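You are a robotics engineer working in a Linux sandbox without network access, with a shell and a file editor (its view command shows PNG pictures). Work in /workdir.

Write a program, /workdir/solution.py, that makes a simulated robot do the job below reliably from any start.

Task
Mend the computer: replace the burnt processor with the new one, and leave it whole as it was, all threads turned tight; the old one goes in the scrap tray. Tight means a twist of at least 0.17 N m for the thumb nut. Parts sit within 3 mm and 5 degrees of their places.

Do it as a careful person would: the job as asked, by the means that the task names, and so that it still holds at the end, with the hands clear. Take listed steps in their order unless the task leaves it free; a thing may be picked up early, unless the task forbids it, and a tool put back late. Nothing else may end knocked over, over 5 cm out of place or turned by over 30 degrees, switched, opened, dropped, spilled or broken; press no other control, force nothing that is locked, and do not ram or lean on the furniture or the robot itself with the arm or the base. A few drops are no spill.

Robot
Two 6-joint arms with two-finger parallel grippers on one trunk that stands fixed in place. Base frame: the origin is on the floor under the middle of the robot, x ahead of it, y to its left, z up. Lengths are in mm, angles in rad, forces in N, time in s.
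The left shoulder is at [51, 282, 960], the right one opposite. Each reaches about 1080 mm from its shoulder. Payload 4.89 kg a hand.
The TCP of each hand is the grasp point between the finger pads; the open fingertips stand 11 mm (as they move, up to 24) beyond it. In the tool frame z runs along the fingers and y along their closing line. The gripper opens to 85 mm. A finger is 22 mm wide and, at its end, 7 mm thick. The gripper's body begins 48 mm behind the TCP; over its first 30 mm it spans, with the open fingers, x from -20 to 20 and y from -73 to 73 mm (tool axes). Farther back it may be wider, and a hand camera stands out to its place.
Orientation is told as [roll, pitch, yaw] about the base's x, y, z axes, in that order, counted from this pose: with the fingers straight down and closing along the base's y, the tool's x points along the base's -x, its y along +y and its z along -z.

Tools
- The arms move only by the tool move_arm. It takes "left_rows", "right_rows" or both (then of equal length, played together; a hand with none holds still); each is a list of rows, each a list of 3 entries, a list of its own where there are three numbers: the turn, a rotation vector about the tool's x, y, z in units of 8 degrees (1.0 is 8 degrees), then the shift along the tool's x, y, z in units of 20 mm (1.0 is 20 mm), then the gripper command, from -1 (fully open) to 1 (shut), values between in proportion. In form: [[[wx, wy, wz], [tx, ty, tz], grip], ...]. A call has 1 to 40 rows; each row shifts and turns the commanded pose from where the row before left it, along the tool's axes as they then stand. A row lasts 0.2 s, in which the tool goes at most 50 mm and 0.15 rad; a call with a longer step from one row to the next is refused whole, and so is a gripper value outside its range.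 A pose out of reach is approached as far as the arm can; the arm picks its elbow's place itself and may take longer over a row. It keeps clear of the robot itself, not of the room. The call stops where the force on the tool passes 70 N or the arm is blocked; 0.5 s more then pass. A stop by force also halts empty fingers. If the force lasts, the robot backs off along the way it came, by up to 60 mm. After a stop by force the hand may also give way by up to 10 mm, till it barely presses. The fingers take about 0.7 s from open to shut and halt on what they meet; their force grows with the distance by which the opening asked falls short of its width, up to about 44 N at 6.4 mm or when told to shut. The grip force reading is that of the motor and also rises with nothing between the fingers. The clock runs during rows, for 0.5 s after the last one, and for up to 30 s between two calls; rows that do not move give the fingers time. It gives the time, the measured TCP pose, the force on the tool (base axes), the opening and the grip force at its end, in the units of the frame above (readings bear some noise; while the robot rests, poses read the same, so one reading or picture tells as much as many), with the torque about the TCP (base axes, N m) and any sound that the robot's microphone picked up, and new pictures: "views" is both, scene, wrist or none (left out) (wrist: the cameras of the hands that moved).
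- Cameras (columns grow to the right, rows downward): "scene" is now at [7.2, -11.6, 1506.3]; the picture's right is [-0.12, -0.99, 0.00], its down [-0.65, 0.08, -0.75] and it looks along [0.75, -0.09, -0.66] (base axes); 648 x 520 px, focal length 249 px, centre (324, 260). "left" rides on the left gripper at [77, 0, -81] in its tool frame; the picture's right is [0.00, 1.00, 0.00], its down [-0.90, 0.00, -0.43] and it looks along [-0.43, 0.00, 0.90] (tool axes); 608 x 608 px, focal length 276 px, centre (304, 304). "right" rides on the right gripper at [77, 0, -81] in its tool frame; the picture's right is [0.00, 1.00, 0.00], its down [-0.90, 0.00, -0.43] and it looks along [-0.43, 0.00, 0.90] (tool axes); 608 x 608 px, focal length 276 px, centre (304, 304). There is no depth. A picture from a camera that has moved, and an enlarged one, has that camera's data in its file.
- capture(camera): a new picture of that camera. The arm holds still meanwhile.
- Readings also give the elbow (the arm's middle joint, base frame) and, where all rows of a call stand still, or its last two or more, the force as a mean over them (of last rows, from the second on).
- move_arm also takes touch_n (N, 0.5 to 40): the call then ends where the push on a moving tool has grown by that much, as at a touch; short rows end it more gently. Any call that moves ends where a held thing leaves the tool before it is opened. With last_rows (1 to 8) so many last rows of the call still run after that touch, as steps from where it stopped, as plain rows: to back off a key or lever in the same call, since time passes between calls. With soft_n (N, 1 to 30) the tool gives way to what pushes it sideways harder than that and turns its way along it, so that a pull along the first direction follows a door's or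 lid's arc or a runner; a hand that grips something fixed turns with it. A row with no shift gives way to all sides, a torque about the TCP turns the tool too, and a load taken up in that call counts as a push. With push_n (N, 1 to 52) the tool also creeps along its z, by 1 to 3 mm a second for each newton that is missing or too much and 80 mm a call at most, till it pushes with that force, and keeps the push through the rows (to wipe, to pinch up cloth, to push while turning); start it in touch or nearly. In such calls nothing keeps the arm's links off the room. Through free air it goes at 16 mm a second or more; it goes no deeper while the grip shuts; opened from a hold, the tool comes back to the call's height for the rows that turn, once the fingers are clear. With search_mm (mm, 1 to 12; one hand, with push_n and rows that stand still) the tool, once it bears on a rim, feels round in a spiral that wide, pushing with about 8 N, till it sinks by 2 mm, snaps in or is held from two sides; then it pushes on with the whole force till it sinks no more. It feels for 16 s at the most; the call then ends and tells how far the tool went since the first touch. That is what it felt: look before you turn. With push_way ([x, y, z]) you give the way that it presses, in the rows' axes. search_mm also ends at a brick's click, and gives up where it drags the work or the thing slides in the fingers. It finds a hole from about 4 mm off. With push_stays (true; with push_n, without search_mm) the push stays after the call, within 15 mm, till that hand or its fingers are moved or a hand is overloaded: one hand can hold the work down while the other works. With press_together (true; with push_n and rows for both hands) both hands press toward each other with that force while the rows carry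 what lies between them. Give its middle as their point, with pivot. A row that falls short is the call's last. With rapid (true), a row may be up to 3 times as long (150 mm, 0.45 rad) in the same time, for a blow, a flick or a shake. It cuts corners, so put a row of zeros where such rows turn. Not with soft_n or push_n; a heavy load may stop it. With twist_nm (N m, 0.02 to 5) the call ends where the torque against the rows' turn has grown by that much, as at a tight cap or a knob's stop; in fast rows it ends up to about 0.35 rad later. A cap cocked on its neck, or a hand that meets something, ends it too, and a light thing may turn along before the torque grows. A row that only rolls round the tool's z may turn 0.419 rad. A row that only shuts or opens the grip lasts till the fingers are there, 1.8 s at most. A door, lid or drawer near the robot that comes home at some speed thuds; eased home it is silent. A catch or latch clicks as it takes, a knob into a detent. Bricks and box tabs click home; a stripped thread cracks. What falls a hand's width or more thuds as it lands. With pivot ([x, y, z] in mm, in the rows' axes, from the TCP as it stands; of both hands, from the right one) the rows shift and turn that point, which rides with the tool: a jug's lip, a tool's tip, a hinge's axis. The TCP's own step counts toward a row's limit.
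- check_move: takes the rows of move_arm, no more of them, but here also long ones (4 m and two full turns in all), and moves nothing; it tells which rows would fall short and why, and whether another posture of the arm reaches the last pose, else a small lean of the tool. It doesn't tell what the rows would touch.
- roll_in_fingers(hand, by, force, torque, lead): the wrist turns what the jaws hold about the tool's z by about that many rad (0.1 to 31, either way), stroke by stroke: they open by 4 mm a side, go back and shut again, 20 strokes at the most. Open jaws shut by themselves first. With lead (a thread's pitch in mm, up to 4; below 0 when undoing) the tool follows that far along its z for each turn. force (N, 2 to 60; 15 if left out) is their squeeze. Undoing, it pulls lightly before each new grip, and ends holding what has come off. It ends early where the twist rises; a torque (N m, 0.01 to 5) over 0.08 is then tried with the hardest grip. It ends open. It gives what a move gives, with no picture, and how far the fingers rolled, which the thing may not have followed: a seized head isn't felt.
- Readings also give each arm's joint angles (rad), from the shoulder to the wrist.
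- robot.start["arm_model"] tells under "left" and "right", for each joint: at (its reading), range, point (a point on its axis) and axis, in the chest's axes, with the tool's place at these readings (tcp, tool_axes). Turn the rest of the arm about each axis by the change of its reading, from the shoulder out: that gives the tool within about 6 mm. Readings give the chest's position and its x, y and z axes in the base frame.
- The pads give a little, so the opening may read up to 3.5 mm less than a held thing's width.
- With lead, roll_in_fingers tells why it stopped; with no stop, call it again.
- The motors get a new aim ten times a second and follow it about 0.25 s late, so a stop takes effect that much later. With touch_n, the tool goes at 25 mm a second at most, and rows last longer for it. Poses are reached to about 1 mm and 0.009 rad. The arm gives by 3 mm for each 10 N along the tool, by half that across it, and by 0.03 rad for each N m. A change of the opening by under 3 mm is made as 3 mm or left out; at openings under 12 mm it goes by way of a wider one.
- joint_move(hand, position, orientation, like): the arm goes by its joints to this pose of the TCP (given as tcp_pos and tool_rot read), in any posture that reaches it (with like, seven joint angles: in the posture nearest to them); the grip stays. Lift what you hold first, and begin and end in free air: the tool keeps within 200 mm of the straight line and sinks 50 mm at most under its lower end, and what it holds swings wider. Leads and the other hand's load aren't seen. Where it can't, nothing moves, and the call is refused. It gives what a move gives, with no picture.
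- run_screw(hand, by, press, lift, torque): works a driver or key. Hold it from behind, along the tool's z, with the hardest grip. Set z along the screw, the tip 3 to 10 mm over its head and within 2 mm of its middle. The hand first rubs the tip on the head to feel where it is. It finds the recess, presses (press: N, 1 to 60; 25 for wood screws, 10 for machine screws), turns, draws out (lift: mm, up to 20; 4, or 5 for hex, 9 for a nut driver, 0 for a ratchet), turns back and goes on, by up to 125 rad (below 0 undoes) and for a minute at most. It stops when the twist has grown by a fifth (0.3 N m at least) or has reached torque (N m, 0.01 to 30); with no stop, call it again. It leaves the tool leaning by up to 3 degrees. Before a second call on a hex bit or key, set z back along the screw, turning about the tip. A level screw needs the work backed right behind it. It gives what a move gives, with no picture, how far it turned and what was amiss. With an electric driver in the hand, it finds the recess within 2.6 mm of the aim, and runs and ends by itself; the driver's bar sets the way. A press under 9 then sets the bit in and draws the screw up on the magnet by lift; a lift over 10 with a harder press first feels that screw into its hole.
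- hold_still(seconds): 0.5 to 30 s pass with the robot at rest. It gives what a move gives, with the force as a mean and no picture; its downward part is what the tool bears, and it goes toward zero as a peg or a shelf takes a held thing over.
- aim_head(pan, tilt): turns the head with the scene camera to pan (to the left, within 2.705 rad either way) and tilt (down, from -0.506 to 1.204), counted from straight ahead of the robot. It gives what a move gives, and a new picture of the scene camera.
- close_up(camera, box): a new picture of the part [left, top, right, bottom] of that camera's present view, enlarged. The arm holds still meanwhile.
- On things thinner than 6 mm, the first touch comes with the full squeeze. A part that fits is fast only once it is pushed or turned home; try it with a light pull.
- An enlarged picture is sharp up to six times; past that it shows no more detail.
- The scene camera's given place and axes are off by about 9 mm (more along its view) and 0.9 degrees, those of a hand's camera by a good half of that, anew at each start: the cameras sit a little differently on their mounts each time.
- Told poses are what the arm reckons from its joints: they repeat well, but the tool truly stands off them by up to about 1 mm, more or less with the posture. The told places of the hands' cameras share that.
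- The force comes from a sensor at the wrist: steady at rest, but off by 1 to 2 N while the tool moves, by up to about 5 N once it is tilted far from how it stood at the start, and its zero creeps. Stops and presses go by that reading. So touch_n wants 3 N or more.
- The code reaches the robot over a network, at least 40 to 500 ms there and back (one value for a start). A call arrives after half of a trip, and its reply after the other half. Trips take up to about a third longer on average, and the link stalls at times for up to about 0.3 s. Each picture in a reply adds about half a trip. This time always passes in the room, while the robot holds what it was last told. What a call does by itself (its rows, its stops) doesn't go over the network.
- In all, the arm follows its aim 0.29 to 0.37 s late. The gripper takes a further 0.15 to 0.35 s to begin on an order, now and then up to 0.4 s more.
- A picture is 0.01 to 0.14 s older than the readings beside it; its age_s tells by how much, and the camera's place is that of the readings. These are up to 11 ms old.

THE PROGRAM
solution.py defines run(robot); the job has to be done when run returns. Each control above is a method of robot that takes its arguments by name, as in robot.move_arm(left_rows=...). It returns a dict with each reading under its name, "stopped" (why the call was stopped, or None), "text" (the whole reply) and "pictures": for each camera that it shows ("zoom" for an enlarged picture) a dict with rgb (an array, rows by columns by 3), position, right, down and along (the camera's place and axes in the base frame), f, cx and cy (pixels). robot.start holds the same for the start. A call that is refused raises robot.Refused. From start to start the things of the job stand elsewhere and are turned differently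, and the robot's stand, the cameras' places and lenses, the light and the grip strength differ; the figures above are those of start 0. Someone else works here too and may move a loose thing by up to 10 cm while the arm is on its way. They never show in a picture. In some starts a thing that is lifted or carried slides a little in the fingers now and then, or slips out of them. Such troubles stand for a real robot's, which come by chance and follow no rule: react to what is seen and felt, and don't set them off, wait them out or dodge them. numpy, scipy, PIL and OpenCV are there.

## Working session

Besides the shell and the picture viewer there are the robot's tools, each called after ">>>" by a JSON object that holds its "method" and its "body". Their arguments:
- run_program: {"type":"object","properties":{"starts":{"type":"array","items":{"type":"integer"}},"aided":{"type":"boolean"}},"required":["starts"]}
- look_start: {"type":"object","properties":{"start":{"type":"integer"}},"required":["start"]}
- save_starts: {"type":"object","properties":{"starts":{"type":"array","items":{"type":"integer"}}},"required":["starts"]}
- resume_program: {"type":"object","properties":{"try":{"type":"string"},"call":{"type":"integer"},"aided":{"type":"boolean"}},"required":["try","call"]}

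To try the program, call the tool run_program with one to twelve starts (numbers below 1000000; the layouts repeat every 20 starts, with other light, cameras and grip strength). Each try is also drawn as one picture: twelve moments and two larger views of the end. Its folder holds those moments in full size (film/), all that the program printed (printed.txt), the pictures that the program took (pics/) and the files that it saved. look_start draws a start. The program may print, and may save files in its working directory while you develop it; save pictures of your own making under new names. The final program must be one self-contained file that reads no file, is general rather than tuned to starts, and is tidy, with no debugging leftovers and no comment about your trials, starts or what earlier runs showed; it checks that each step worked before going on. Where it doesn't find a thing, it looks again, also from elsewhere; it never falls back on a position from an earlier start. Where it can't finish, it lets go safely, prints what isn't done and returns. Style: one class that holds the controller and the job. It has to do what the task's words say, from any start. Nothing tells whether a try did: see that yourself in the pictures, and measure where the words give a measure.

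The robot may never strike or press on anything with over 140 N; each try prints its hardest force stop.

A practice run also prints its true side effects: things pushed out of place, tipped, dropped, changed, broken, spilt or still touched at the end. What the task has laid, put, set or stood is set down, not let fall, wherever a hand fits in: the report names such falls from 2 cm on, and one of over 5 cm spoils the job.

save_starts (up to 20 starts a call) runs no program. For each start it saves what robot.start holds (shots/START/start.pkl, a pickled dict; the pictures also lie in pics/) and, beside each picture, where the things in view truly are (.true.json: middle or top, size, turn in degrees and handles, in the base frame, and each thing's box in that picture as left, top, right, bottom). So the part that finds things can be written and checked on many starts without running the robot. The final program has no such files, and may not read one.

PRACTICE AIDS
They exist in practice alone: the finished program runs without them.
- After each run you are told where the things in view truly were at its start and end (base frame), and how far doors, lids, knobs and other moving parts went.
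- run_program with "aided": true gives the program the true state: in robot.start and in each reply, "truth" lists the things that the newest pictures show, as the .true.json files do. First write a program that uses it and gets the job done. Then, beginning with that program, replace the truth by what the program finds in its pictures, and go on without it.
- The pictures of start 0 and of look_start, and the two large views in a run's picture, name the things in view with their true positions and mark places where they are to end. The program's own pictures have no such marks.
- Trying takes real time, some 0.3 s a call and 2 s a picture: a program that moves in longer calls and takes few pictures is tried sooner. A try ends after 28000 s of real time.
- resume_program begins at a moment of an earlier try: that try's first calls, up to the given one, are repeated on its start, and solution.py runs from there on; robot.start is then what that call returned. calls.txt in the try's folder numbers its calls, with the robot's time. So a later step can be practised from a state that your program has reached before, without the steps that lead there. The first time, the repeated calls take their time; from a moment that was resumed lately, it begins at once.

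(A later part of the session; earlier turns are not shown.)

```bash
cd /workdir; sed -n 800,1140p dev/main.py
```

```text
            if self.confirm(thing, [seen for seen in pairs if self.may_be(thing, seen)], 0.6):
                return True
            taken.append(view)
            found = likeliest(found + latest)[:6]
            guess = found[0] if found else guess
        return False

    def sightings(self, thing, view, yaw, leans):
        """Where and how in a wide picture the thing may lie."""
        middle = self.on_plane(view, view.centre[None] - (0, 0.35 * view.f), 0)[0]
        for kind, offset in product(thing.kinds if thing.fallen else [thing.kind],
                                    product((-100, 0, 100), repeat=2)):
            guess = flat(middle + (*offset, 0), yaw)
            low = thing not in self.parts or not self.is_on_board(guess, 60)
            heights = (0,) if low else (0, 22, 45, 70)
            for pose in self.candidates(thing, view, kind, guess, heights, 54, 1.5, leans)[:2]:
                free = ALL_AXES if any(leans) else LEVEL_AXES if low else UPRIGHT_AXES
                seen = sighting(kind, *self.fit([view], kind, pose, free, (2.5, 1.5)), [view])
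                if self.may_be(thing, seen):
                    yield seen

    def search(self, thing, views, yaw=0.0, leans=(0,)):
        """Look over wide pictures for the thing, and closely at what may be it, the likeliest first."""
        found, tried = [], []
        for count, view in enumerate(views):
            found += self.sightings(thing, view, yaw, leans)
            for seen in likeliest(found):
                if (seen.odds > max(0.85 - 0.04 * count, 0.5)
                        and all(norm((seen.pose - other)[:2, 3]) > 8 for other in tried)):
                    tried.append(seen.pose)
                    if self.inspect(thing, seen):
                        return True
        return False

    def locate(self, thing):
        """Find the thing where it was last, or else anywhere on and round the mat."""
        last = np.eye(4) if thing.pose is None else thing.pose
        if self.search(thing, self.overviews) if thing.pose is None else self.inspect(thing, thing, 2):
            return
        print('Looking for the %s.' % thing.name)
        stations = [last[:2, 3]] + sorted(product((-150, 0, 150), range(-300, 301, 150)),
                                          key=lambda station: norm(station - last[:2, 3]))
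        for distance, leans in ((290, (0,)), (220, (0,)), (220, (0.5,)))[:3 if thing in self.parts else 2]:
            views = (self.capture() for station in stations if self.vantage(np.r_[station, 0.0], distance))
            if self.search(thing, views, yaw_of(last), leans):
                return
            thing.fallen = thing in self.parts
        raise RuntimeError('the %s is nowhere to be seen' % thing.name)

    def is_on_board(self, pose, margin=0):
        return (self.board.pose is not None
                and abs(carried(inv(self.board.pose), pose[:3, 3])[:2] - (25, -10)).max() < 95 + margin)

    # ---------------------------------------------------------------- calibrating

    def blue_patches(self, view):
        """The pixels of the blue patches in a view, the largest first."""
        blue = self.is_blue(cv2.GaussianBlur(view.rgb, (0, 0), 1)).astype(np.uint8)
        _, labels, stats, _ = cv2.connectedComponentsWithStats(blue)
        return [np.argwhere(labels == label)[:, ::-1] + 0.5
                for label in 1 + np.argsort(-stats[1:, cv2.CC_STAT_AREA])[:8]]

    def as_mat(self, view, patch, tolerance):
        """The pose in the base frame of a patch that has the mat's shape, or None."""
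        eye = view.pose[:3, 3]
        points = self.on_plane(view, patch, eye[2] - 750)
        middle, sides, angle = cv2.minAreaRect(points[:, :2].astype(np.float32))
        scales = 2 * MAT / np.maximum(np.sort(sides), 1)
        if abs(scales[0] / scales[1] - 1) > tolerance or not 0.7 < scales[1] < 1.4:
            return None
        yaw = wrapped(np.radians(angle) + np.pi / 2 * (sides[0] > sides[1]), np.pi)
        return flat(eye + (np.r_[middle, eye[2] - 750] - eye) * scales[1], yaw)

    def find_mat(self):
        for pan, tilt in ((0, 0.75), (0.3, 0.65), (-0.3, 0.65), (0, 0.95), (0, 0.5)):
            wide = self.view_of(self.robot.aim_head(pan=pan, tilt=tilt)['pictures']['scene'])
            for patch in self.blue_patches(wide):
                if self.as_mat(wide, patch, 0.25) is None:
                    continue
                box = np.r_[np.maximum(patch.min(0) - 10, 0), np.minimum(patch.max(0) + 10, wide.rgb.shape[1::-1])]
                close = self.view_of(self.robot.close_up(camera='scene', box=box.astype(int).tolist())['pictures']['zoom'])
                for part in self.blue_patches(close)[:1]:
                    mat = self.as_mat(close, part, 0.1)
                    if mat is not None:
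                        return mat
        raise RuntimeError('the work mat is nowhere to be seen')

    def fix_on_grid(self, view):
        """Set the view's pose by the lines printed on the mat; gives whether they were clear."""
        lines = np.array([(x, y, 1, 0) for x in range(-100, 101, GRID) for y in np.arange(-262.5, 263, 12.5) if y % GRID]
                         + [(x, y, 0, 1) for y in range(-250, 251, GRID) for x in np.arange(-137.5, 138, 12.5) if x % GRID])
        points, normals = (np.c_[pair, np.zeros(len(lines))] for pair in (lines[:, :2], lines[:, 2:]))
        start = view.pose

        def errors(change):
            view.pose = start @ frame(change[:3], change[3:] / 200)
            misses = ((self.on_plane(view, spots, 0) - points[seen]) * normals[seen]).sum(1)
            return misses * 200 / norm(points[seen] - start[:3, 3], axis=1)

        for reach in (18, 8, 3, 2):
            steps = np.arange(-reach - 3, reach + 3.01, 0.25)
            strips = self.pixels(view, points[:, None, None] + normals[:, None, None] * steps[:, None, None]
                                 + normals[:, None, None, (1, 0, 2)] * np.arange(-5, 6)[:, None])
            colours = self.sample(view, strips)
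            brightness = np.log(colours.mean(2)[..., :2].sum(-1) + 5)
            ridges = -gaussian_filter1d(brightness, 3, 1, order=2, mode='nearest')
            offsets, strength = self.peaks(ridges[:, 12:-12], steps[12:-12])
            seen = ((self.is_blue(colours).mean((1, 2)) > 0.97)
                    & ((strips > 0) & (strips < view.rgb.shape[1::-1])).all((1, 2, 3)))
            if seen.sum() < 40:
                return False
            seen &= strength > 0.5 * np.median(strength[seen])
            spots = self.pixels(view, (points + normals * offsets[:, None])[seen])
            change = np.zeros(6)
            for scale in (reach / 3, reach / 10):
                change = least_squares(errors, change, loss='cauchy', f_scale=scale).x
            misses = errors(change)
            start = view.pose
        return np.percentile(abs(misses), 70) < 0.2

    @staticmethod
    def linked(told, views, before, after):
        """The fixed poses, near these, that turn told poses into those of the views; and the miss."""
        def adjusted(change):
            return (frame(change[:3], change[3:6] / 200) @ before,
                    after @ frame(change[6:9], change[9:] / 200))

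        def errors(change):
            head, tail = adjusted(change)
            misses = [twist_of(inv(view.pose @ ahead) @ head @ pose @ tail @ ahead)
                      for pose, view in zip(told, views)]
            return np.r_[(np.array(misses) * (1, 1, 1, 150, 150, 150)).ravel(),
                         change[:6] / 400, change[6:] / 100]

        ahead = flat((0, 0, 200))
        best = least_squares(errors, np.zeros(12), loss='soft_l1', f_scale=0.3)
        return adjusted(best.x), np.percentile(abs(best.fun), 80)

    def calibrate(self, hand):
        """Learn from the mat's grid where this arm stands and how its camera sits on the hand.

        Gives the pictures taken for it.
        """
        self.use(hand)
        side, nominal, told, views = SIDES[hand], self.mount[hand], [], []
        self.sight[hand] = self.base[hand], np.eye(4)
        self.travel(flat((-40, 150 * side, 190)))
        view = self.capture()
        for patch in self.blue_patches(view)[:1]:
            points = self.on_plane(view, patch, 0)[:, :2] * (-1, side)
            excess = (np.percentile(points, 99.9, axis=0) - MAT) * (-1, side)
            self.base[hand] = flat((*-excess, 0)) @ self.base[hand]
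        rough = self.base[hand]
        self.sight[hand] = rough, np.eye(4)
        for (x, y, z), (roll, pitch), yaw in STANCES:
            pose = frame((x, y * side, z), (roll * side, pitch, 0)) @ flat(yaw=yaw * side)
            if self.spare(hand, raised(pose, -40)) > 0 and self.travel(pose):
                view = self.capture()
                if self.fix_on_grid(view):
                    told, views = told + [self.told(hand)], views + [view]
                    (self.base[hand], self.mount[hand]), _ = self.linked(told, views, rough, nominal)
                    self.sight[hand], miss = self.linked([v.told for v in views], views, rough, np.eye(4))
        if len(views) < 4 or miss > 0.8:
            raise RuntimeError('the %s camera could not be calibrated on the mat' % hand)
        return views

    # ---------------------------------------------------------------- handling

    def place_of(self, thing):
        """Where a part belongs. The fan goes by the cooler, which has some play on the studs."""
        cooler, fan = self.stack[:2]
        if thing is fan and self.is_seated(cooler):
            return cooler.pose @ inv(cooler.home) @ fan.home
        return self.seat @ thing.home

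    def is_seated(self, thing, tolerance=1.5):
        """Whether a part was last seen in its place in the computer; tolerance is for its height."""
        pose = inv(self.seat @ thing.home) @ thing.pose
        return (thing.kind is thing.kinds[0] and norm(pose[:2, 3]) < 2.4
                and (thing.kind is NUT or abs(yaw_of(pose)) < 0.065)
                and abs(carried(pose, self.hull(thing.kind, [0]))[:, 2]).max() < tolerance)

    def is_on_stud(self, thing):
        x, y, z = carried(inv(self.seat), thing.pose[:3, 3])
        return thing.kind is NUT and np.hypot(x, abs(y) - STUD) < 2.4 and NUT.level - 3 < z < STUD_TOP - 1.8

    def grasp(self, kind, yaw, tilt, inset=0.0):
        """The hand's pose in a part's frame; tilt is its turn about the closing line."""
        return (flat((0, inset, kind.tip + 11 * abs(np.sin(tilt))), yaw) @ frame(turn=(0, tilt, 0))
                @ flat((0, 0, self.fingertips(2 * kind.size[0]))))

    def grasps(self, thing):
        """The grasps to carry a thing by, as it lies."""
        kind, seated = thing.kind, self.is_seated(thing, 8)
        yaws = np.arange(4) * np.pi / 2
        if not kind.period:
            yaws = np.arange(12) * np.pi / 6
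        elif seated or kind.size[0] != kind.size[1]:
            yaws = yaws[1::2]
        grasps = [self.grasp(kind, *angles) for angles in product(yaws, [0] if seated else np.arange(-3, 4) * 0.15)]
        return [grasp for grasp in grasps if norm(lean_of(thing.pose @ grasp)) < 0.7]

    def rated(self, thing, pose, grasps):
        """Those grasps on a thing at this pose that a hand reaches, as (cost, hand, grasp), the best first."""
        options = []
        for grasp, hand in product(grasps, SIDES):
            holding = pose @ grasp
            spare = self.spare(hand, holding)
            if spare > 0:
                misses = sum((abs(holding[:3, 1] @ tried[:3, 1]) > 0.95) + (used == hand) * (holding[:3, 0] @ tried[:3, 0] > 0.99)
                             for used, tried in thing.missed)
                options.append((75 * (norm(lean_of(grasp)) + norm(lean_of(holding))) + self.effort(hand, holding)
                                + 50 * self.crowding(holding, thing) + self.strain(spare) + 15 * misses, hand, grasp))
        return sorted(options, key=first)

    def turning_grasps(self, kind):
        return [self.grasp(kind, side * np.pi / 2, 0) for side in (-1, 1)] if kind.inset is None else [
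            self.grasp(kind, np.pi / 2, STEEP, kind.inset)]

    def turning_cost(self, thing, pose):
        """How awkward it is to take hold of a fallen thing at this pose so as to turn it over."""
        return min([300] + [cost - 150 * norm(lean_of(grasp))
                            for cost, _, grasp in self.rated(thing, pose, self.turning_grasps(thing.kind))])

    def best_goal(self, thing, hand, hold, goals):
        """Of (cost, pose) goals for a thing held so, the best that the hand reaches, or None."""
        options = []
        for cost, goal in goals:
            pose = goal @ inv(hold)
            spare = self.spare(hand, pose)
            if spare > 0:
                options.append((cost + 2 * abs(self.posture(hand, pose)[1]) + self.strain(spare), goal))
        options = [(cost + 50 * self.crowding(goal @ inv(hold), thing), goal)
                   for cost, goal in sorted(options, key=first)[:10]]
        return min(options, key=first, default=None)

    def plan(self, thing, goals, grasps):
        """The hand and grasp that serve best to bring the thing to one of the goals, or None."""
        options = []
        for cost, hand, grasp in self.rated(thing, thing.pose, grasps)[:24]:
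            goal = self.best_goal(thing, hand, inv(grasp), goals)
            if goal is not None:
                options.append((cost + goal[0], hand, grasp))
        return min(options, key=first)[1:] if options else None

    def plan_fitting(self, part):
        """Plan to put a part in its place, by a grasp that is upright and closes across the line of the studs."""
        yaws = np.arange(8) * np.pi / 4 if part.kind is NUT else [0]
        return self.plan(part, [(0, self.place_of(part) @ flat(yaw=yaw)) for yaw in yaws],
                         [grasp for grasp in self.grasps(part) if grasp[2, 2] > 0.999
                          and (part.kind is NUT or abs((part.home @ grasp)[0, 1]) > 0.9)])

    def free_spots(self, thing):
        """Places on the mat with room round them, near the computer and in reach of both arms, with their costs."""
        kind, yaw = thing.kind, yaw_of(self.seat)
        margin = SimpleNamespace(size=kind.size + (14, 14 if kind.size[1] < 22 else 6, 0))
        if kind is not thing.kinds[0]:
            margin.size[:2] = margin.size[:2].max()
        poses = [flat((x, y, 0), yaw) for x in range(-130, 131, 15) for y in range(-245, 246, 15)]
        points = np.array([carried(pose, self.hull(margin, [0])) for pose in poses])
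        middles = points.mean(1)
        level, over = self.distances(points, thing)
        rooms = np.min([(level - 0.35 * np.maximum(-over, kind.size[2])).min((0, 2)),
                        (MAT - abs(points[..., :2])).min((1, 2)) + 12,
                        norm(points - self.stands[0][:3, 3], axis=2).min(1) - 60], axis=0)
        costs = (0.12 * norm(middles - self.seat[:3, 3], axis=1) + 0.004 * kind.size[2] * middles[:, 0]
                 - 5 * np.minimum(rooms, 6 if kind is thing.kinds[0] else 25))
        spots = []
        for side in (-1, 1):
            for k in [k for k in np.argsort(costs) if rooms[k] > -5 and middles[k, 1] * side > 0][:16:2]:
                shared = min(self.spare(hand, raised(poses[k], 30)) for hand in SIDES) > 10
                spots.append((costs[k] - 5 * shared, poses[k]))
        return spots

    def free_places(self, thing):
        """Goals on the mat; for a thing that has fallen over, such as suit turning it up again."""
        kind, spots = thing.kind, self.free_spots(thing)
        if kind is not thing.kinds[0]:
            return [(cost + self.turning_cost(thing, pose @ flat(yaw=turn)), pose @ flat(yaw=turn))
                    for cost, pose in spots for turn in np.arange(8) * np.pi / 4]
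        turns = (0, np.pi) + (np.pi / 2, -np.pi / 2) * int(kind.size[0] == kind.size[1])
        return [(cost + 20 * abs(turn), pose @ flat(yaw=turn)) for cost, pose in spots for turn in turns]

    def righting_places(self, thing):
        """Goals on the mat at which a fallen thing is turned toward upright."""
        turned = frame(turn=thing.kind.righting)
        corners = carried(turned, self.hull(thing.kind))
        turned[:3, 3] = -np.r_[corners.mean(0)[:2], corners[:, 2].min()]
        return [(cost, pose @ flat(yaw=turn) @ turned)
                for cost, pose in self.free_spots(thing) for turn in np.arange(8) * np.pi / 4]

    def tray_places(self):
        """Goals in the tray; the farther off it stands, the more the hand has to lean."""
        return [(100 * abs(lean) + 10 * abs(np.cos(yaw)),
                 self.tray.pose @ flat((0, 0, TRAY_FLOOR + 20 * abs(np.sin(lean))), yaw)
                 @ frame(turn=(lean, 0, 0)))
                for yaw in np.arange(4) * np.pi / 2 for lean in np.linspace(-0.6, 0.6, 13)]

    def grip(self, thing, hand, grasp, winding=None):
        """Close the fingers on the thing after a last look at it; gives whether they have it."""
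        kind = thing.kind
        width = 2 * kind.size[0]

        def grasping():
            pose = thing.pose @ grasp
            return pose if winding is None else self.wound(hand, pose, winding)

        self.use(hand)
        self.opening[hand] = width + SPREAD
        if self.travel(raised(grasping(), kind.size[2] - kind.tip + 14)) and self.is_still_there(thing):
            self.line_up(grasping())
            if self.lower(grasping()) < 2.5:
                self.fingers(0)
                if abs(self.gap() - width) < 2:
                    self.load, self.hold = thing, inv(self.where()) @ thing.pose
                    self.hold[1, 3], thing.missed = 0, []
                    return True
                self.fingers(width + SPREAD)
            thing.missed.append((hand, grasping()))
        return False

    def release(self):
        thing, self.load = self.load, None
        thing.pose = self.where() @ self.hold
        self.fingers(2 * thing.kind.size[0] + SPREAD)

    def pick(self, thing, hand, grasp):
        """Take the thing up, off its thread or out of its guides; gives whether it is held."""
        threaded = self.is_on_stud(thing)
        if not self.grip(thing, hand, grasp, -WRIST_RANGE if threaded else None):
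            return False
        stuck = threaded and not self.unscrew()
        if not stuck:
            guided = self.is_on_board(thing.pose)
            height = max(thing.kind.level + thing.kind.entry - thing.pose[2, 3], 0) * guided + 6
            stuck = self.line(raised(self.aimed(), height), 4, touch_n=PULL)
        if stuck and self.load:
            self.release()
        return self.load is not None

    def check_hold(self):
```

```bash
cd /workdir; sed -n 1140,1480p dev/main.py; cat dev/hook.py
```

```text
    def check_hold(self):
        """See how the load sits in the fingers now, as it may have slid or tipped in them."""
        def odds(option):
            hold, support = option
            tipped = norm((hold - self.hold)[:3, 2]) > 0.01
            return support - abs(hold - self.hold)[:3, 3] @ (0.05, 0.1, 0.01) - 0.12 * tipped

        kind = self.load.kind
        view = self.close_up(kind, self.where() @ self.hold, 10)
        view.pose = self.mount[self.hand]
        pad = flat((0, 0, 6 - self.fingertips(self.gap())))
        slid = [pad @ frame((0, 0, drop), (0, pitch, 0)) @ inv(pad) @ self.hold
                for drop in np.arange(-12, 3, 2.0) for pitch in np.arange(-0.6, 0.61, 0.06)]
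        starts = [self.hold] + [hold for _, hold in self.match(view, kind, slid, 12, 0.6)[:3]]
        hold, support = max((self.fit([view], kind, start, free) for start in starts
                             for free in (LEVEL_AXES, UPRIGHT_AXES, ALL_AXES)), key=odds)
        if support > 0.5:
            self.hold = hold

    def hover(self, goal, height):
        """Bring the load over a goal and see how it is held; gives whether it got there."""
        for _ in range(4):
            before = self.hold
            arrived = self.travel(raised(goal, height) @ inv(before))
            if self.load is None:
                break
            if arrived:
                self.check_hold()
                if abs(twist_of(inv(before) @ self.hold) * (1, 1, 1, 40, 40, 40)).max() < 2:
                    return True
        return False

    def touch_down(self, goal):
        """Lower the load till it bears; gives how far over the goal that is."""
        pose, force = goal @ inv(self.hold), 7.0 if self.load.kind is COOLER else 4.5
        self.line_up(pose)
        return self.lower(raised(pose, -4), force) - 4 if self.load else np.inf

    def put_aside(self, places=None):
        """Set the load down on a free place of the mat; gives False if it was lost on the way."""
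        thing, places = self.load, places or self.free_places
        goals = places(thing)
        for slack in (4.5, 4.5, 12, 25):
            choice = self.best_goal(thing, self.hand, self.hold, goals)
            if choice is None:
                break
            goal = choice[1]
            down = self.hover(goal, 17) and self.touch_down(goal) < slack - min(thing.kind.tip, 0)
            if self.load is None:
                return False
            if down:
                self.release()
                return True
            goals = [option for option in goals if norm((option[1] - goal)[:2, 3]) > 30]
            goals = goals or places(thing)
        raise RuntimeError('there is no free place for the %s' % thing.name)

    def insert(self):
        """Lower the load into its place in the computer; gives whether it got there."""
        thing = self.load
        kind = thing.kind
        depth = 7.5 if kind is NUT else 3.0 if kind is CHIP else 1.8
        narrow = kind in (NUT, CHIP)
        for count, shift in enumerate(((0, 0), (0, 0), (0, 0), (1, 0), (0, 1), (-1, 0), (0, -1))):
            if count == 2:
                self.follow_board()
            goal = self.place_of(thing)
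            if kind is NUT:
                goal = goal @ flat(yaw=WRIST_RANGE - self.posture(self.hand, goal @ inv(self.hold))[1])
            if self.load is None or not self.hover(goal, kind.entry + 10):
                break
            if norm(lean_of(self.hold)) > (0.08 if narrow else 0.3) or narrow and abs(self.hold[0, 3]) > 1.5:
                break
            left = self.touch_down(flat((*shift, 0)) @ goal)
            if self.load is None:
                break
            if -2.5 < left < depth:
                return True
            self.line(raised(self.aimed(), kind.entry + 10 - left), 4, touch_n=2 * PULL)
        return False

    # ---------------------------------------------------------------- threads

    def comes_free(self):
        """Pull lightly at the nut in the fingers; gives whether it follows."""
        start = self.aimed()
        stop = self.line(raised(start, 5), 1.3, touch_n=6)
        if stop:
            self.line(start)
        return not stop

    def regrip(self, winding, rise):
        """Let go of the nut, wind the wrist back and take hold of it again."""
        nut, depth = self.load, self.hold[2, 3]
        self.release()
        self.line(raised(self.aimed(), rise))
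        self.wind(winding)
        self.load, self.hold = nut, flat((0, 0, depth))
        self.fingers(0)

    def unscrew(self):
        """Turn the nut in the fingers off its stud, stroke by stroke; gives whether it came off."""
        for _ in range(12):
            self.wind(WRIST_RANGE)
            if self.load and (self.where() @ self.hold)[2, 3] > NUT.level + 3.5 and self.comes_free():
                return True
            if self.load:
                self.regrip(-WRIST_RANGE, PITCH * WRIST_RANGE / np.pi)
            if self.load is None:
                break
        return False

    def run_down(self):
        """Turn the nut in the fingers down its stud till it bears, and let go of it."""
        engaged = False
        for _ in range(12):
            if not engaged:
                self.line(raised(self.aimed(), -1.2))
            if self.load is None or self.wind(-WRIST_RANGE, twist_nm=0.1):
                break
            if not engaged and self.comes_free():
                self.wind(WRIST_RANGE)
                self.lower(raised(self.aimed(), -8))
            elif self.load:
                self.regrip(WRIST_RANGE, -PITCH * WRIST_RANGE / np.pi * engaged)
                engaged = True
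        if self.load:
            self.release()

    def twist_tight(self):
        """Turn the nut in the fingers on in small steps; gives the highest twist that it bore."""
        def torque():
            return self.state[self.hand + '_wrist_torque'][2]

        self.release()
        self.state = self.robot.hold_still(seconds=0.5)
        zero, twist, highest = torque(), 0.0, 0.0
        self.fingers(0)
        for _ in range(45):
            self.roll(-0.06)
            twist, before = torque() - zero, twist
            highest = max(highest, (twist + before) / 2)
            if highest >= TWIST:
                break
        self.fingers(2 * NUT.size[0] + SPREAD)
        return highest

    # ---------------------------------------------------------------- the job

    def survey(self):
        for self.hand in SIDES:
            self.withdraw()
        self.base = dict.fromkeys(SIDES, inv(self.find_mat()))
        self.overviews = [view for pair in zip(self.calibrate('right'), self.calibrate('left'))
                          for view in pair]
        self.locate(self.board)
        self.seat = self.board.pose
        for part, y in zip(self.parts, (0, 0, 0, 0, 0, STUD, -STUD)):
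            part.home = flat((0, y, part.kind.level))
            if part is not self.new:
                part.pose = self.seat @ part.home
        self.locate(self.new)
        self.stands.append(self.new.pose)
        self.locate(self.tray)

    def follow_board(self):
        """Look whether the mainboard still lies where it did, and take the seat along if not."""
        before = self.board.pose
        self.locate(self.board)
        motion = self.board.pose @ inv(before)
        if norm((motion @ self.seat - self.seat)[:2, 3]) > 1.0 or abs(yaw_of(motion)) > 0.015:
            for part in self.parts:
                if self.is_seated(part, 60):
                    part.pose = motion @ part.pose
            self.seat = motion @ self.seat
        else:
            self.board.pose = before

    def check_on(self, part):
        """Locate a part; if it is not in its place in the computer as expected, the board too."""
        expected = self.is_seated(part, 60)
        self.locate(part)
        if expected and not self.is_seated(part):
            self.follow_board()
            self.locate(part)

    def shift_aside(self, part):
        plan = self.plan(part, self.free_places(part), self.grasps(part))
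        if plan is None:
            raise RuntimeError('the %s is out of reach' % part.name)
        return self.pick(part, *plan) and self.put_aside()

    def turn_up(self, part):
        """Turn a fallen part a step toward upright, or first lay it where the hand has room for that."""
        kind = part.kind
        alike = np.arange(0, 2 * np.pi - 0.1, kind.period or np.pi / 12)
        part.pose = min((part.pose @ flat(yaw=yaw) for yaw in alike), key=lambda pose: self.turning_cost(part, pose))
        plan = (self.is_parked(part) and self.turning_cost(part, part.pose) < 45
                and self.plan(part, self.righting_places(part), self.turning_grasps(kind)))
        if not plan:
            self.shift_aside(part)
        elif self.pick(part, *plan) and self.put_aside(self.righting_places):
            body = part.pose @ kind.body
            part.kind = max(part.kinds, key=lambda other: (body @ inv(other.body))[2, 2])
            part.pose = body @ inv(part.kind.body)

    def is_parked(self, part):
        """Whether a part lies flat on the mat, clear of the computer and the tray."""
        return (abs(carried(part.pose, self.hull(part.kind, [0]))[:, 2]).max() < 2.5
                and not self.is_on_board(part.pose, part.kind.size[:2].min())
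                and norm((part.pose - self.tray.pose)[:2, 3]) > TRAY.size[1])

    def take_off(self, part):
        for _ in range(TRIES):
            self.check_on(part)
            if self.is_parked(part) or self.shift_aside(part):
                return
        raise RuntimeError('the %s could not be taken off' % part.name)

    def scrap(self):
        chip = self.burnt
        for _ in range(TRIES):
            self.locate(self.tray)
            self.check_on(chip)
            place = carried(inv(self.tray.pose), chip.pose[:3, 3])
            if (abs(place[:2]) < TRAY.size[:2] - 15).all() and place[2] < TRAY_FLOOR + 6:
                return
            plan = self.plan(chip, self.tray_places(), self.grasps(chip))
            if plan is None:
                self.shift_aside(chip)
            elif self.pick(chip, *plan):
                self.into_tray()
        raise RuntimeError('the burnt processor could not be put in the tray')

    def into_tray(self):
        chip, tray = self.load, self.tray
        for attempt in range(3):
            if attempt and self.load:
                self.locate(tray)
            choice = self.load and self.best_goal(chip, self.hand, self.hold, self.tray_places())
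            if (choice and self.hover(choice[1], TRAY.size[2] + 12) and self.is_still_there(tray)
                    and self.touch_down(choice[1]) < 10 and self.load):
                self.release()
        if self.load:
            self.put_aside()

    def read_socket(self):
        """Take the exact seat from the empty socket, and the processor's turn from its yellow mark."""
        socket = item('socket', SOCKET)
        for _ in range(3):
            for view in socket.views if self.inspect(socket, sighting(SOCKET, self.seat), 2) else ():
                marked = self.turned_to_mark(view, SOCKET, socket.pose)
                if marked is not None:
                    self.seat = socket.pose
                    self.new.home = raised(inv(self.seat) @ marked, CHIP.level)
                    return
            self.follow_board()
        raise RuntimeError('the socket and its yellow mark could not be made out')

    def fit_in(self, part):
        resumed = False
        for _ in range(TRIES + 1):
            self.check_on(part)
            if self.is_seated(part):
                return
            plan = part.kind is part.kinds[0] and self.plan_fitting(part)
            if part.kind is not part.kinds[0]:
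                self.turn_up(part)
            elif plan and part.kind is NUT and self.is_seated(part, NUT.entry - 2) and not resumed:
                resumed = self.grip(part, *plan, WRIST_RANGE)
                if resumed:
                    self.run_down()
            elif plan is None or norm(lean_of(part.pose)) > 0.1:
                self.shift_aside(part)
            elif self.pick(part, *plan):
                if not self.insert():
                    if self.load:
                        self.put_aside()
                elif part.kind is NUT:
                    self.run_down()
                else:
                    self.release()
        raise RuntimeError('the %s could not be put in its place' % part.name)

    def tighten(self, nut):
        bears = True
        for _ in range(TRIES):
            self.fit_in(nut)
            plan = self.plan_fitting(nut)
            if plan and self.grip(nut, *plan, 2.2 if bears else WRIST_RANGE):
                if not bears:
                    self.run_down()
                elif self.twist_tight() > 1.25 * TIGHT:
                    return
                bears = not bears
        raise RuntimeError('the %s could not be turned tight' % nut.name)

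    def clear(self):
        """Set down what is still held, and take the hand away."""
        try:
            if self.load:
                self.put_aside()
        except (RuntimeError, self.robot.Refused):
            if self.load:
                self.lower(raised(self.aimed(), -(self.where() @ self.hold)[2, 3] - 12))
            if self.load:
                self.release()
        self.withdraw()

    def steps(self):
        return ([('find the computer, the new processor and the tray', self.survey, ())]
                + [('take off the ' + part.name, self.take_off, (part,)) for part in self.stack[::-1]]
                + [('scrap the burnt processor', self.scrap, ()),
                   ('read the mark of the socket', self.read_socket, ()),
                   ('fit the new processor', self.fit_in, (self.new,))]
                + [('put back the ' + part.name, self.fit_in, (part,)) for part in self.stack]
                + [('tighten the ' + nut.name, self.tighten, (nut,)) for nut in self.nuts]
                + [('see that the burnt processor is still in the tray', self.scrap, ())])

    def run(self):
        steps = self.steps()
        try:
            while steps:
                _, action, arguments = steps[0]
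                action(*arguments)
                print('Done:', steps.pop(0)[0])
        except (RuntimeError, self.robot.Refused) as trouble:
            print('Stopped, as %s.' % trouble)
            print('Not done:', '; '.join(step[0] for step in steps))
        self.clear()


def run(robot):
    Job(robot).run()


# ---- development wrapper
import builtins, json as _json, time as _time, traceback as _tb
_log = open('log.txt', 'w'); _views = open('views.jsonl', 'w'); _states = open('states.jsonl', 'w'); _S = SimpleNamespace(done=0, n=0, depth=0, truth=[], org=None, t=0, w0=_time.time())
def print(*a):
    builtins.print(' ' * _S.depth + '##', *a, file=_log, flush=True)
    if not str(a[0]).startswith('Done'): builtins.print(*a)
    else: _S.done += 1
def _w(*a): builtins.print(' ' * _S.depth + ' '.join(map(str, a)), file=_log, flush=True)
def _kn(k): return k.name + ('' if k.body[2, 2] > 0.5 else '_over' if k.body[2, 2] < -0.5 else '_side')
def _dump(j):
    L = lambda a: None if a is None else np.asarray(a).tolist()
    _states.write(_json.dumps(dict(n=_S.n, done=_S.done, org=L(_S.org), hand=j.hand, opening=j.opening, seat=L(j.seat), stands=L(j.stands), **{k: {h: L(v) for h, v in getattr(j, k).items()} for k in ('aim', 'base', 'mount')},
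        sight={h: L(v) for h, v in j.sight.items()}, lens={h: (v.f, L(v.centre)) for h, v in j.lens.items()}, things=[([k is t.kind for k in t.kinds].index(True), L(t.pose), L(t.home), bool(t.fallen)) for t in j.things])) + '\n'); _states.flush()
def _restore(robot, st):
    A = lambda a: None if a is None else np.array(a)
    pic = lambda h: dict(rgb=np.zeros((608, 608, 3)), f=st['lens'][h][0], cx=st['lens'][h][1][0], cy=st['lens'][h][1][1], position=[0, 0, 0], right=[1, 0, 0], down=[0, 1, 0], along=[0, 0, 1])
    robot.start = dict(robot.hold_still(seconds=0.5), pictures={h: pic(h) for h in SIDES})
    j = Job(robot); _S.org = A(st['org']); _S.done = st['done']
    j.hand, j.opening, j.seat, j.stands = st['hand'], {h: min(v, 85.0) for h, v in st['opening'].items()}, A(st['seat']), list(A(st['stands']))
    for k in ('base', 'mount') + ('aim',) * ('aim' in st): setattr(j, k, {h: A(v) for h, v in st[k].items()})
    if 'sight' in st: j.sight = {h: tuple(A(v)) for h, v in st['sight'].items()}
    else:
        def placed(pic):
            v = j.view_of(pic); v.pose = j.where() @ j.mount[j.hand]; return v
        j.placed = placed
    for t, (k, p, h, f) in zip(j.things, st['things']): t.kind, t.pose, t.home, t.fallen = t.kinds[k], A(p), A(h), f
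    return j
def _f(x):
    if isinstance(x, np.ndarray) and x.shape == (4, 4):
        l = np.degrees(lean_of(x)); return '[%.1f %.1f %.1f y%.1f l%.1f,%.1f]' % (*x[:3, 3], np.degrees(yaw_of(x)), l[0], l[1])
    if isinstance(x, SimpleNamespace) and hasattr(x, 'support'): return '<%s %s %.2f>' % (_kn(x.kind), _f(x.pose), x.support)
    if isinstance(x, SimpleNamespace) and hasattr(x, 'edges'): return _kn(x)
    if isinstance(x, SimpleNamespace): return getattr(x, 'name', 'v%s' % getattr(x, 'n', ''))
    if callable(x): return x.__name__
    if isinstance(x, (float, np.floating)): return '%.2f' % x
    if isinstance(x, (tuple, list)): return '(' + ','.join(map(_f, x)) + ')' if len(x) < 5 else '(..%d)' % len(x)
    if isinstance(x, np.ndarray): return str(np.round(x, 1).tolist())
    if hasattr(x, '__next__'): return 'gen'
    return str(x)
_TN = {'mainboard': 'mainboard', 'scrap tray': 'scrap tray', 'new processor': 'new proc', 'burnt processor': 'burnt', 'cooler': 'copper', 'fan': 'fan', 'clamp bar': 'bar', 'first nut': 'nut', 'second nut': 'nut'}
def _tr(thing, pose=None):
    pose = thing.pose if pose is None else pose
    c = [t for t in _S.truth if _TN.get(thing.name, '??') in t['name'] and 'centre' in t]
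    if not c or _S.org is None or pose is None: return ''
    t = min(c, key=lambda t: norm(np.array(t['centre']) - _S.org - pose[:3, 3]))
    return 'TRUE[%.1f %.1f %.0f..%.0f y%.0f t%s]' % (*(np.array(t['centre']) - _S.org)[:2], *(np.array(t['foot_top_z']) - 749), t['yaw'] + 90, t['tilt'])
class _Proxy:
    def __init__(s, r):
        s._r = r; s.start = r.start; s.Refused = r.Refused
        for t in r.start.get('truth', []):
            if 'work board' in t['name']: _S.org = np.array([t['centre'][0] + 0.4, t['centre'][1], 749])
    def __getattr__(s, name):
        def call(**k):
            _S.n += 1
            r = getattr(s._r, name)(**k)
            if r.get('pictures'): _S.truth = r.get('truth') or []
            for t in _S.truth:
                if 'work board' in t['name'] and _S.org is None: _S.org = np.array([t['centre'][0] + 0.4, t['centre'][1], 749])
            _S.t = r.get('t', _S.t)
            if name == 'move_arm':
                h = 'left' if 'left_rows' in k else 'right'
                _w('.%d t%.0f %s n%d %s p%s r%s F%s Tz%s o%s %s' % (_S.n, _S.t, h[0], len(k[h + '_rows']), {a: b for a, b in k.items() if 'rows' not in a} or '', r[h + '_tcp_pos'], r[h + '_tool_rot'], r[h + '_ft_force'], r[h + '_wrist_torque'][2], r[h + '_opening'], (r['stopped'] or '')[11:90]))
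                for x in r['text'].split('\n'):
                    if not x.startswith(('left_', 'right_', 't:', 'chest', 'head pan', 'stopped', 'stops so', 'truth')) and 'joints allow' not in x: _w('!! ' + x[:200])
            return r
        return call
def _wrap(name):
    f = getattr(Job, name)
    def g(self, *a, **k):
        quiet = name in ('recognise', 'refine', 'has_colours', 'plan', 'turned_to_mark', 'fix_on_grid', 'capture', 'close_up', 'check_hold', 'confirm', 'find_mat', 'lower')
        if name == 'locate' and self.load is None and self.tray.pose is not None: _dump(self)
        if not quiet: _w('>', name, *map(_f, a))
        _S.depth += 1
        try: r = f(self, *a, **k)
        finally: _S.depth -= 1
        extra = ''
        if name in ('capture', 'close_up'):
            r.n = _S.n
            _views.write(_json.dumps(dict(n=_S.n, what=name, hand=self.hand, kind=_kn(a[0]) if a else None, guess=a[1].tolist() if a else None, pose=r.pose.tolist(), f=r.f, centre=r.centre.tolist(), where=self.where().tolist(), load=self.load and self.load.name, truth=_S.truth, org=None if _S.org is None else _S.org.tolist(), caller=_tb.extract_stack()[-2].name)) + '\n'); _views.flush()
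        if name in ('inspect', 'confirm'): extra = _kn(a[0].kind) + _f(a[0].pose) + _tr(a[0])
        if name == 'check_hold' and self.load: extra = 'hold ' + _f(self.hold) + ' at ' + _f(self.where() @ self.hold) + _tr(self.load, self.where() @ self.hold)
        if name == 'grip' and r: extra = 'hold ' + _f(self.hold)
        if name == 'calibrate': extra = 'base ' + _f(self.base[a[0]]) + ' mount ' + _f(self.mount[a[0]][:3, 3])
        if name == 'fix_on_grid': extra = _f(twist_of(inv(self.where() @ self.mount[self.hand]) @ a[0].pose) * (1, 1, 1, 200, 200, 200))
        if name == 'refine': extra = _f([v for v in a[0]]) + _kn(a[1])
        if name == 'lower': extra = 'at ' + _f(self.where()) + ' goal ' + _f(a[0])
        if name == 'read_socket': extra = _f(self.seat)
        if name == 'has_colours' and (r or a[1].f < 330): return r
        if name == 'calibrate': _w('<', name, len(r), extra); return r
        _w('<', name, _f(r), extra)
        return r
    setattr(Job, name, g)
for _n in 'find_mat calibrate fix_on_grid capture close_up refine has_colours turned_to_mark inspect confirm search locate plan grip pick check_hold hover touch_down lower put_aside insert unscrew run_down twist_tight read_socket follow_board into_tray turn_up recognise'.split():
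    if hasattr(Job, _n): _wrap(_n)
_STATE, _script = None, None
def run(robot):
    try:
        if _STATE: _S.n = _STATE['n']
        j = _restore(_Proxy(robot), _STATE) if _STATE else Job(_Proxy(robot))
        if _script: _script(j)
        else:
            if _STATE:
                steps = j.steps()[_STATE['done']:]; j.steps = lambda: steps
            j.run()
    except Exception:
        _w(_tb.format_exc()); builtins.print(_tb.format_exc()[-600:])
    _w('END t', _S.t, 'wall', _time.time() - _S.w0)
```

```bash
cd /workdir; grep -n "TURNED\|SHOTS\|turn_up\|grip\|check_hold\|put_aside\|touch_down\|!!\|##" runs/018_start0/log.txt | cut -c1-220; ls runs/018_start0/pics | head -80; cat dev/show.py; cat dev/rl.py
```

```text
22: > grip new processor right [-6.7 0.0 22.1 y0.0 l0.0,-17.2] None
31: < grip True hold [0.1 0.0 -23.4 y-0.0 l0.2,17.1]
34:> put_aside
40:  < check_hold None hold [0.5 -0.1 -22.8 y1.3 l0.2,17.1] at [-23.7 -155.2 18.8 y1.8 l-0.2,-0.1]TRUE[-24.4 -156.0 18..26 y1 t1]
42: > touch_down [-25.0 -155.0 0.0 y0.1 l0.0,0.0]
47: < touch_down 3.13 
49:< put_aside True 
50:> turn_up new processor
53:  > grip new processor right [0.0 0.0 21.6 y180.0 l0.0,0.0] None
63:  < grip False 
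65:< turn_up None 
66:> turn_up new processor
69:  > grip new processor right [0.0 0.0 21.6 y90.0 l0.0,0.0] None
78:  < grip False 
80:< turn_up None 
81:> turn_up new processor
84:  > grip new processor right [0.0 0.0 21.6 y90.0 l0.0,0.0] None
93:  < grip False 
95:< turn_up None 
96:> turn_up new processor
99:  > grip new processor right [0.0 0.0 21.6 y180.0 l0.0,0.0] None
109:  < grip False 
111:< turn_up None 
112:TURNED chip [-24.8 -155.6 3.1 y-179.7 l-0.1,0.0]
116:SHOTS new processor chip_over [-24.8 -155.6 0.0 y176.6 l0.0,0.0] TRUE[-26.4 -156.0 0..6 y0 t0]
125:SHOTS new processor chip_over [-26.4 -156.0 0.0 y176.6 l0.0,0.0] TRUE[-26.4 -156.0 0..6 y0 t0]
126:> turn_up new processor
129:  > grip new processor right [0.0 0.0 22.1 y180.0 l0.0,0.0] None
137:  < grip True hold [0.2 0.0 -22.7 y-180.0 l0.0,-0.0]
140: > put_aside
145:   < check_hold None hold [1.7 -0.2 -26.1 y179.2 l0.0,-0.0] at [-8.3 -170.7 14.0 y179.0 l-0.0,-0.0]TRUE[-9.4 -171.0 17..24 y-1 t0]
148:   < check_hold None hold [1.7 -0.2 -26.1 y179.2 l0.0,-0.0] at [-9.9 -170.5 17.0 y180.0 l-0.0,-0.0]TRUE[-10.4 -171.0 20..27 y0 t0]
150:  > touch_down [-10.0 -170.0 0.0 y-179.9 l0.0,0.0]
154:  < touch_down -3.07 
156: < put_aside True 
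157:< turn_up None 
158:> turn_up new processor
161:  > grip new processor right [0.0 0.0 22.1 y180.0 l0.0,0.0] None
169:  < grip True hold [-0.5 0.0 -25.7 y-179.8 l0.0,0.1]
172: > put_aside
176:   < check_hold None hold [-0.1 -0.2 -26.3 y-179.8 l0.0,0.1] at [-9.6 -169.4 16.1 y179.9 l-0.0,-0.0]TRUE[-10.4 -170.0 20..26 y0 t0]
178:  > touch_down [-10.0 -170.0 0.0 y-179.9 l0.0,0.0]
182:  < touch_down -3.71 
184: < put_aside True 
185:< turn_up None 
186:> turn_up new processor
189:  > grip new processor right [0.0 0.0 22.1 y180.0 l0.0,0.0] None
196:  < grip False 
198:< turn_up None 
199:> turn_up new processor
202:  > grip new processor right [0.0 0.0 22.1 y90.0 l0.0,0.0] None
209:  < grip False 
211:< turn_up None 
212:TURNED chip_over [-9.9 -170.4 -3.7 y179.9 l-0.0,-0.0]
216:SHOTS new processor chip [-9.9 -170.4 0.0 y-89.6 l0.0,0.0] TRUE[-10.4 -171.0 0..6 y0 t0]
225:SHOTS new processor chip [-10.4 -171.0 0.0 y-89.6 l0.0,0.0] TRUE[-10.4 -171.0 0..6 y0 t0]
311_zoom.json
311_zoom.png
314_zoom.json
314_zoom.png
317_zoom.json
317_zoom.png
322_zoom.json
322_zoom.png
330_zoom.json
330_zoom.png
338_zoom.json
338_zoom.png
346_zoom.json
346_zoom.png
353_zoom.json
353_zoom.png
362_zoom.json
362_zoom.png
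369_zoom.json
369_zoom.png
371_zoom.json
371_zoom.png
373_zoom.json
373_zoom.png
375_zoom.json
375_zoom.png
377_zoom.json
377_zoom.png
380_zoom.json
380_zoom.png
388_zoom.json
388_zoom.png
390_zoom.json
390_zoom.png
396_zoom.json
396_zoom.png
402_zoom.json
402_zoom.png
408_zoom.json
408_zoom.png
414_zoom.json
414_zoom.png
419_zoom.json
419_zoom.png
421_zoom.json
421_zoom.png
423_zoom.json
423_zoom.png
425_zoom.json
425_zoom.png
427_zoom.json
427_zoom.png
exec(open('/workdir/dev/rl.py').read())
run=sys.argv[1]; ns=[int(a) for a in sys.argv[2:]]
fs=[rec(run,n)['file'] for n in ns]
sheet([np.array(Image.open(f).convert('RGB')) for f in fs],4 if len(ns)>3 else 3,400 if len(ns)>3 else 560,ns)
import sys,time,json,glob,pickle,os; sys.path.insert(0,'/workdir/dev')
import numpy as np, cv2
from PIL import Image
import main as M
from types import SimpleNamespace as NS
from numpy.linalg import inv,norm
np.set_printoptions(suppress=True,linewidth=200)
J=M.Job.__new__(M.Job)
KIND={k.name:k for k in(M.NUT,M.BAR,M.FAN,M.COOLER,M.CHIP,M.TRAY,M.SOCKET,M.BOARD)}
def recs(run): 
    out=[json.loads(l) for l in open(f'/workdir/runs/{run}/views.jsonl')]
    fs=sorted(glob.glob(f'/workdir/runs/{run}/pics/*.png'),key=lambda f:int(os.path.basename(f).split('_')[0]))[-len(out):]
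    for r,f in zip(out,fs): r['run']=run; r['file']=f
    return out
def pfile(r): return r['file']
def view(r):
    return NS(rgb=np.array(Image.open(pfile(r)).convert('RGB'),np.float32),pose=np.array(r['pose']),f=r['f'],centre=np.array(r['centre']),n=r['n'],r=r)
def rec(run,n): return [r for r in recs(run) if r['n']==n][0]
def tw(p): l=np.degrees(M.lean_of(p)); return np.round(np.r_[p[:3,3],l[:2],np.degrees(M.yaw_of(p))],2)
def draw(v,k,pose):
    im=np.ascontiguousarray(v.rgb.astype(np.uint8)); t=J.trace(v,k,pose,0.6); m=J.misses(t,pose)
    for u in J.pixels(v,M.carried(pose,J.outline(v,k,pose)[0])): cv2.circle(im,tuple(np.round((u-.5)*16).astype(int).tolist()),16,(255,0,255),-1,cv2.LINE_AA,4)
    for u in t.spots[abs(m)<.35]: cv2.circle(im,tuple(np.round((u-.5)*16).astype(int).tolist()),20,(0,255,255),-1,cv2.LINE_AA,4)
    return im
def sheet(ims,cols=4,w=470,labels=None):
    ims=[cv2.resize(np.asarray(i,np.uint8),(w,w),interpolation=cv2.INTER_AREA) for i in ims]
    for i,l in zip(ims,labels or []): cv2.putText(i,str(l),(4,16),0,0.5,(255,255,0),1,cv2.LINE_AA)
    cols=min(cols,len(ims))
    while len(ims)%cols: ims.append(0*ims[0])
    Image.fromarray(np.vstack([np.hstack(ims[i:i+cols]) for i in range(0,len(ims),cols)])).save('/tmp/m.png')
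```

```bash
cd /workdir; sed -n 45,112p runs/018_start0/log.txt | cut -c1-240
```

```text
   .290 t554 r n3 {'touch_n': 4.5} p[781.8, -275.5, 773.0] r[-0.007, -0.297, -0.016] F[0.0, -0.3, 1.1] Tz0.02 o40.0 row 3 (right hand): the force on the tool changed by as much as was asked; the 
  < lower 7.13 at [-32.0 -155.2 24.8 y-1.0 l-0.6,-17.1] goal [-32.2 -154.6 17.6 y-1.2 l-0.6,-17.1]
 < touch_down 3.13 
 .291 t556 r n1  p[781.8, -275.5, 772.9] r[-0.007, -0.297, -0.014] F[0.1, -0.3, -0.4] Tz0.0 o50.7 
< put_aside True 
> turn_up new processor
 < plan (right,[0.0 0.0 21.6 y180.0 l0.0,0.0]) 
 > pick new processor right [0.0 0.0 21.6 y180.0 l0.0,0.0]
  > grip new processor right [0.0 0.0 21.6 y180.0 l0.0,0.0] None
   .292 t558 r n2  p[781.8, -275.6, 800.1] r[-0.007, -0.297, -0.014] F[0.6, 0.1, -0.3] Tz-0.04 o50.7 
   .293 t560 r n3  p[789.0, -276.4, 798.5] r[-0.011, -0.002, 0.007] F[0.0, 0.1, -0.6] Tz-0.03 o50.7 
   .294 t560 r n1 {'touch_n': 6} p[788.7, -276.4, 794.0] r[-0.011, -0.002, 0.007] F[-0.2, -0.4, -0.4] Tz-0.02 o50.7 
   < close_up v295 
   .296 t562 r n2 {'touch_n': 6} p[789.1, -276.3, 790.8] r[-0.002, -0.002, 0.007] F[0.0, -0.3, -0.1] Tz-0.01 o50.7 
    .297 t564 r n8 {'touch_n': 4.0} p[788.8, -276.5, 773.9] r[-0.002, -0.002, 0.007] F[0.1, 0.1, -0.2] Tz-0.02 o50.7 
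   < lower 0.95 at [-25.0 -156.2 25.7 y0.4 l-0.0,-0.2] goal [-24.8 -155.5 24.7 y0.3 l-0.1,0.0]
   .298 t566 r n1  p[789.0, -276.4, 774.6] r[0.0, -0.002, 0.007] F[-0.1, -0.5, 2.5] Tz-0.02 o33.3 
   .299 t567 r n1  p[789.0, -276.3, 773.8] r[0.0, 0.007, 0.007] F[-0.2, -0.3, -0.7] Tz-0.03 o50.7 
  < grip False 
 < pick False 
< turn_up None 
> turn_up new processor
 < plan (right,[0.0 0.0 21.6 y90.0 l0.0,0.0]) 
 > pick new processor right [0.0 0.0 21.6 y90.0 l0.0,0.0]
  > grip new processor right [0.0 0.0 21.6 y90.0 l0.0,0.0] None
   .300 t569 r n2  p[788.8, -276.3, 797.8] r[0.0, 0.005, 0.007] F[0.1, -0.2, -1.0] Tz-0.03 o50.7 
   .301 t572 r n12  p[788.7, -276.4, 793.6] r[-0.002, 0.003, -1.569] F[-0.2, -0.3, -0.5] Tz-0.01 o50.7 
   < close_up v302 
   .303 t574 r n2 {'touch_n': 6} p[788.7, -276.0, 790.9] r[-0.002, -0.005, -1.568] F[-0.3, -0.2, -0.3] Tz-0.02 o50.7 
    .304 t576 r n8 {'touch_n': 4.0} p[788.7, -276.2, 772.9] r[-0.002, -0.005, -1.568] F[-0.5, -0.2, -0.1] Tz-0.01 o50.7 
   < lower -0.05 at [-25.1 -155.9 24.7 y-89.9 l-0.2,0.0] goal [-24.8 -155.5 24.7 y-89.7 l-0.1,0.0]
   .305 t578 r n1  p[788.8, -276.0, 774.4] r[0.0, -0.005, -1.568] F[-1.0, -0.2, 4.0] Tz-0.03 o32.8 
   .306 t580 r n1  p[788.8, -276.1, 774.5] r[0.0, -0.005, -1.568] F[-0.1, -0.4, -0.3] Tz-0.02 o50.7 
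  < grip False 
 < pick False 
< turn_up None 
> turn_up new processor
 < plan (right,[0.0 0.0 21.6 y90.0 l0.0,0.0]) 
 > pick new processor right [0.0 0.0 21.6 y90.0 l0.0,0.0]
  > grip new processor right [0.0 0.0 21.6 y90.0 l0.0,0.0] None
   .307 t582 r n1  p[788.4, -276.0, 788.2] r[0.0, -0.005, -1.568] F[-0.1, -0.8, -0.7] Tz-0.04 o50.7 
   .308 t583 r n1  p[788.6, -276.0, 792.5] r[0.0, -0.005, -1.568] F[-0.3, -0.5, -0.7] Tz-0.05 o50.7 
   < close_up v309 
   .310 t584 r n2 {'touch_n': 6} p[788.6, -276.1, 789.4] r[0.0, -0.005, -1.568] F[-0.1, 0.1, -0.2] Tz-0.02 o50.7 
    .311 t586 r n7 {'touch_n': 4.0} p[788.5, -275.8, 772.4] r[0.0, -0.005, -1.568] F[-0.2, -0.5, -0.6] Tz-0.03 o50.7 
   < lower -0.55 at [-25.3 -155.5 24.2 y-89.9 l-0.2,-0.1] goal [-24.8 -155.5 24.7 y-89.7 l-0.1,0.0]
   .312 t589 r n1  p[788.8, -276.1, 774.5] r[0.0, -0.005, -1.568] F[-0.6, -0.5, 3.6] Tz-0.02 o32.8 
   .313 t590 r n1  p[788.8, -276.1, 774.6] r[0.0, -0.003, -1.568] F[0.1, -0.5, -1.0] Tz-0.02 o50.7 
  < grip False 
 < pick False 
< turn_up None 
> turn_up new processor
 < plan (right,[0.0 0.0 21.6 y180.0 l0.0,0.0]) 
 > pick new processor right [0.0 0.0 21.6 y180.0 l0.0,0.0]
  > grip new processor right [0.0 0.0 21.6 y180.0 l0.0,0.0] None
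   .314 t593 r n1  p[788.7, -276.1, 788.1] r[0.0, -0.003, -1.568] F[-0.4, -0.2, -1.1] Tz-0.02 o50.7 
   .315 t596 r n12  p[788.8, -275.9, 796.0] r[-0.002, 0.002, 0.0] F[-0.3, -0.4, -0.4] Tz-0.02 o50.7 
   .316 t597 r n1 {'touch_n': 6} p[788.7, -275.9, 791.9] r[-0.002, 0.002, -0.002] F[-0.6, -0.4, -0.2] Tz-0.02 o50.7 
   < close_up v317 
   .318 t598 r n2 {'touch_n': 6} p[788.8, -276.1, 788.7] r[-0.002, 0.002, 0.007] F[-0.3, -0.4, -0.2] Tz-0.02 o50.7 
    .319 t600 r n7 {'touch_n': 4.0} p[788.8, -276.0, 772.7] r[-0.002, 0.002, 0.007] F[-0.2, -0.6, -0.4] Tz-0.01 o50.7 
   < lower -0.25 at [-25.0 -155.7 24.5 y0.4 l-0.0,0.0] goal [-24.8 -155.5 24.7 y0.3 l-0.1,0.0]
   .320 t603 r n1  p[788.8, -275.9, 774.7] r[0.0, -0.002, 0.007] F[0.6, -0.4, 3.7] Tz-0.02 o32.8 
   .321 t604 r n1  p[788.8, -275.9, 774.7] r[0.0, 0.0, 0.007] F[-0.7, -0.4, -0.8] Tz-0.01 o50.7 
  < grip False 
 < pick False 
< turn_up None 
TURNED chip [-24.8 -155.6 3.1 y-179.7 l-0.1,0.0]
```

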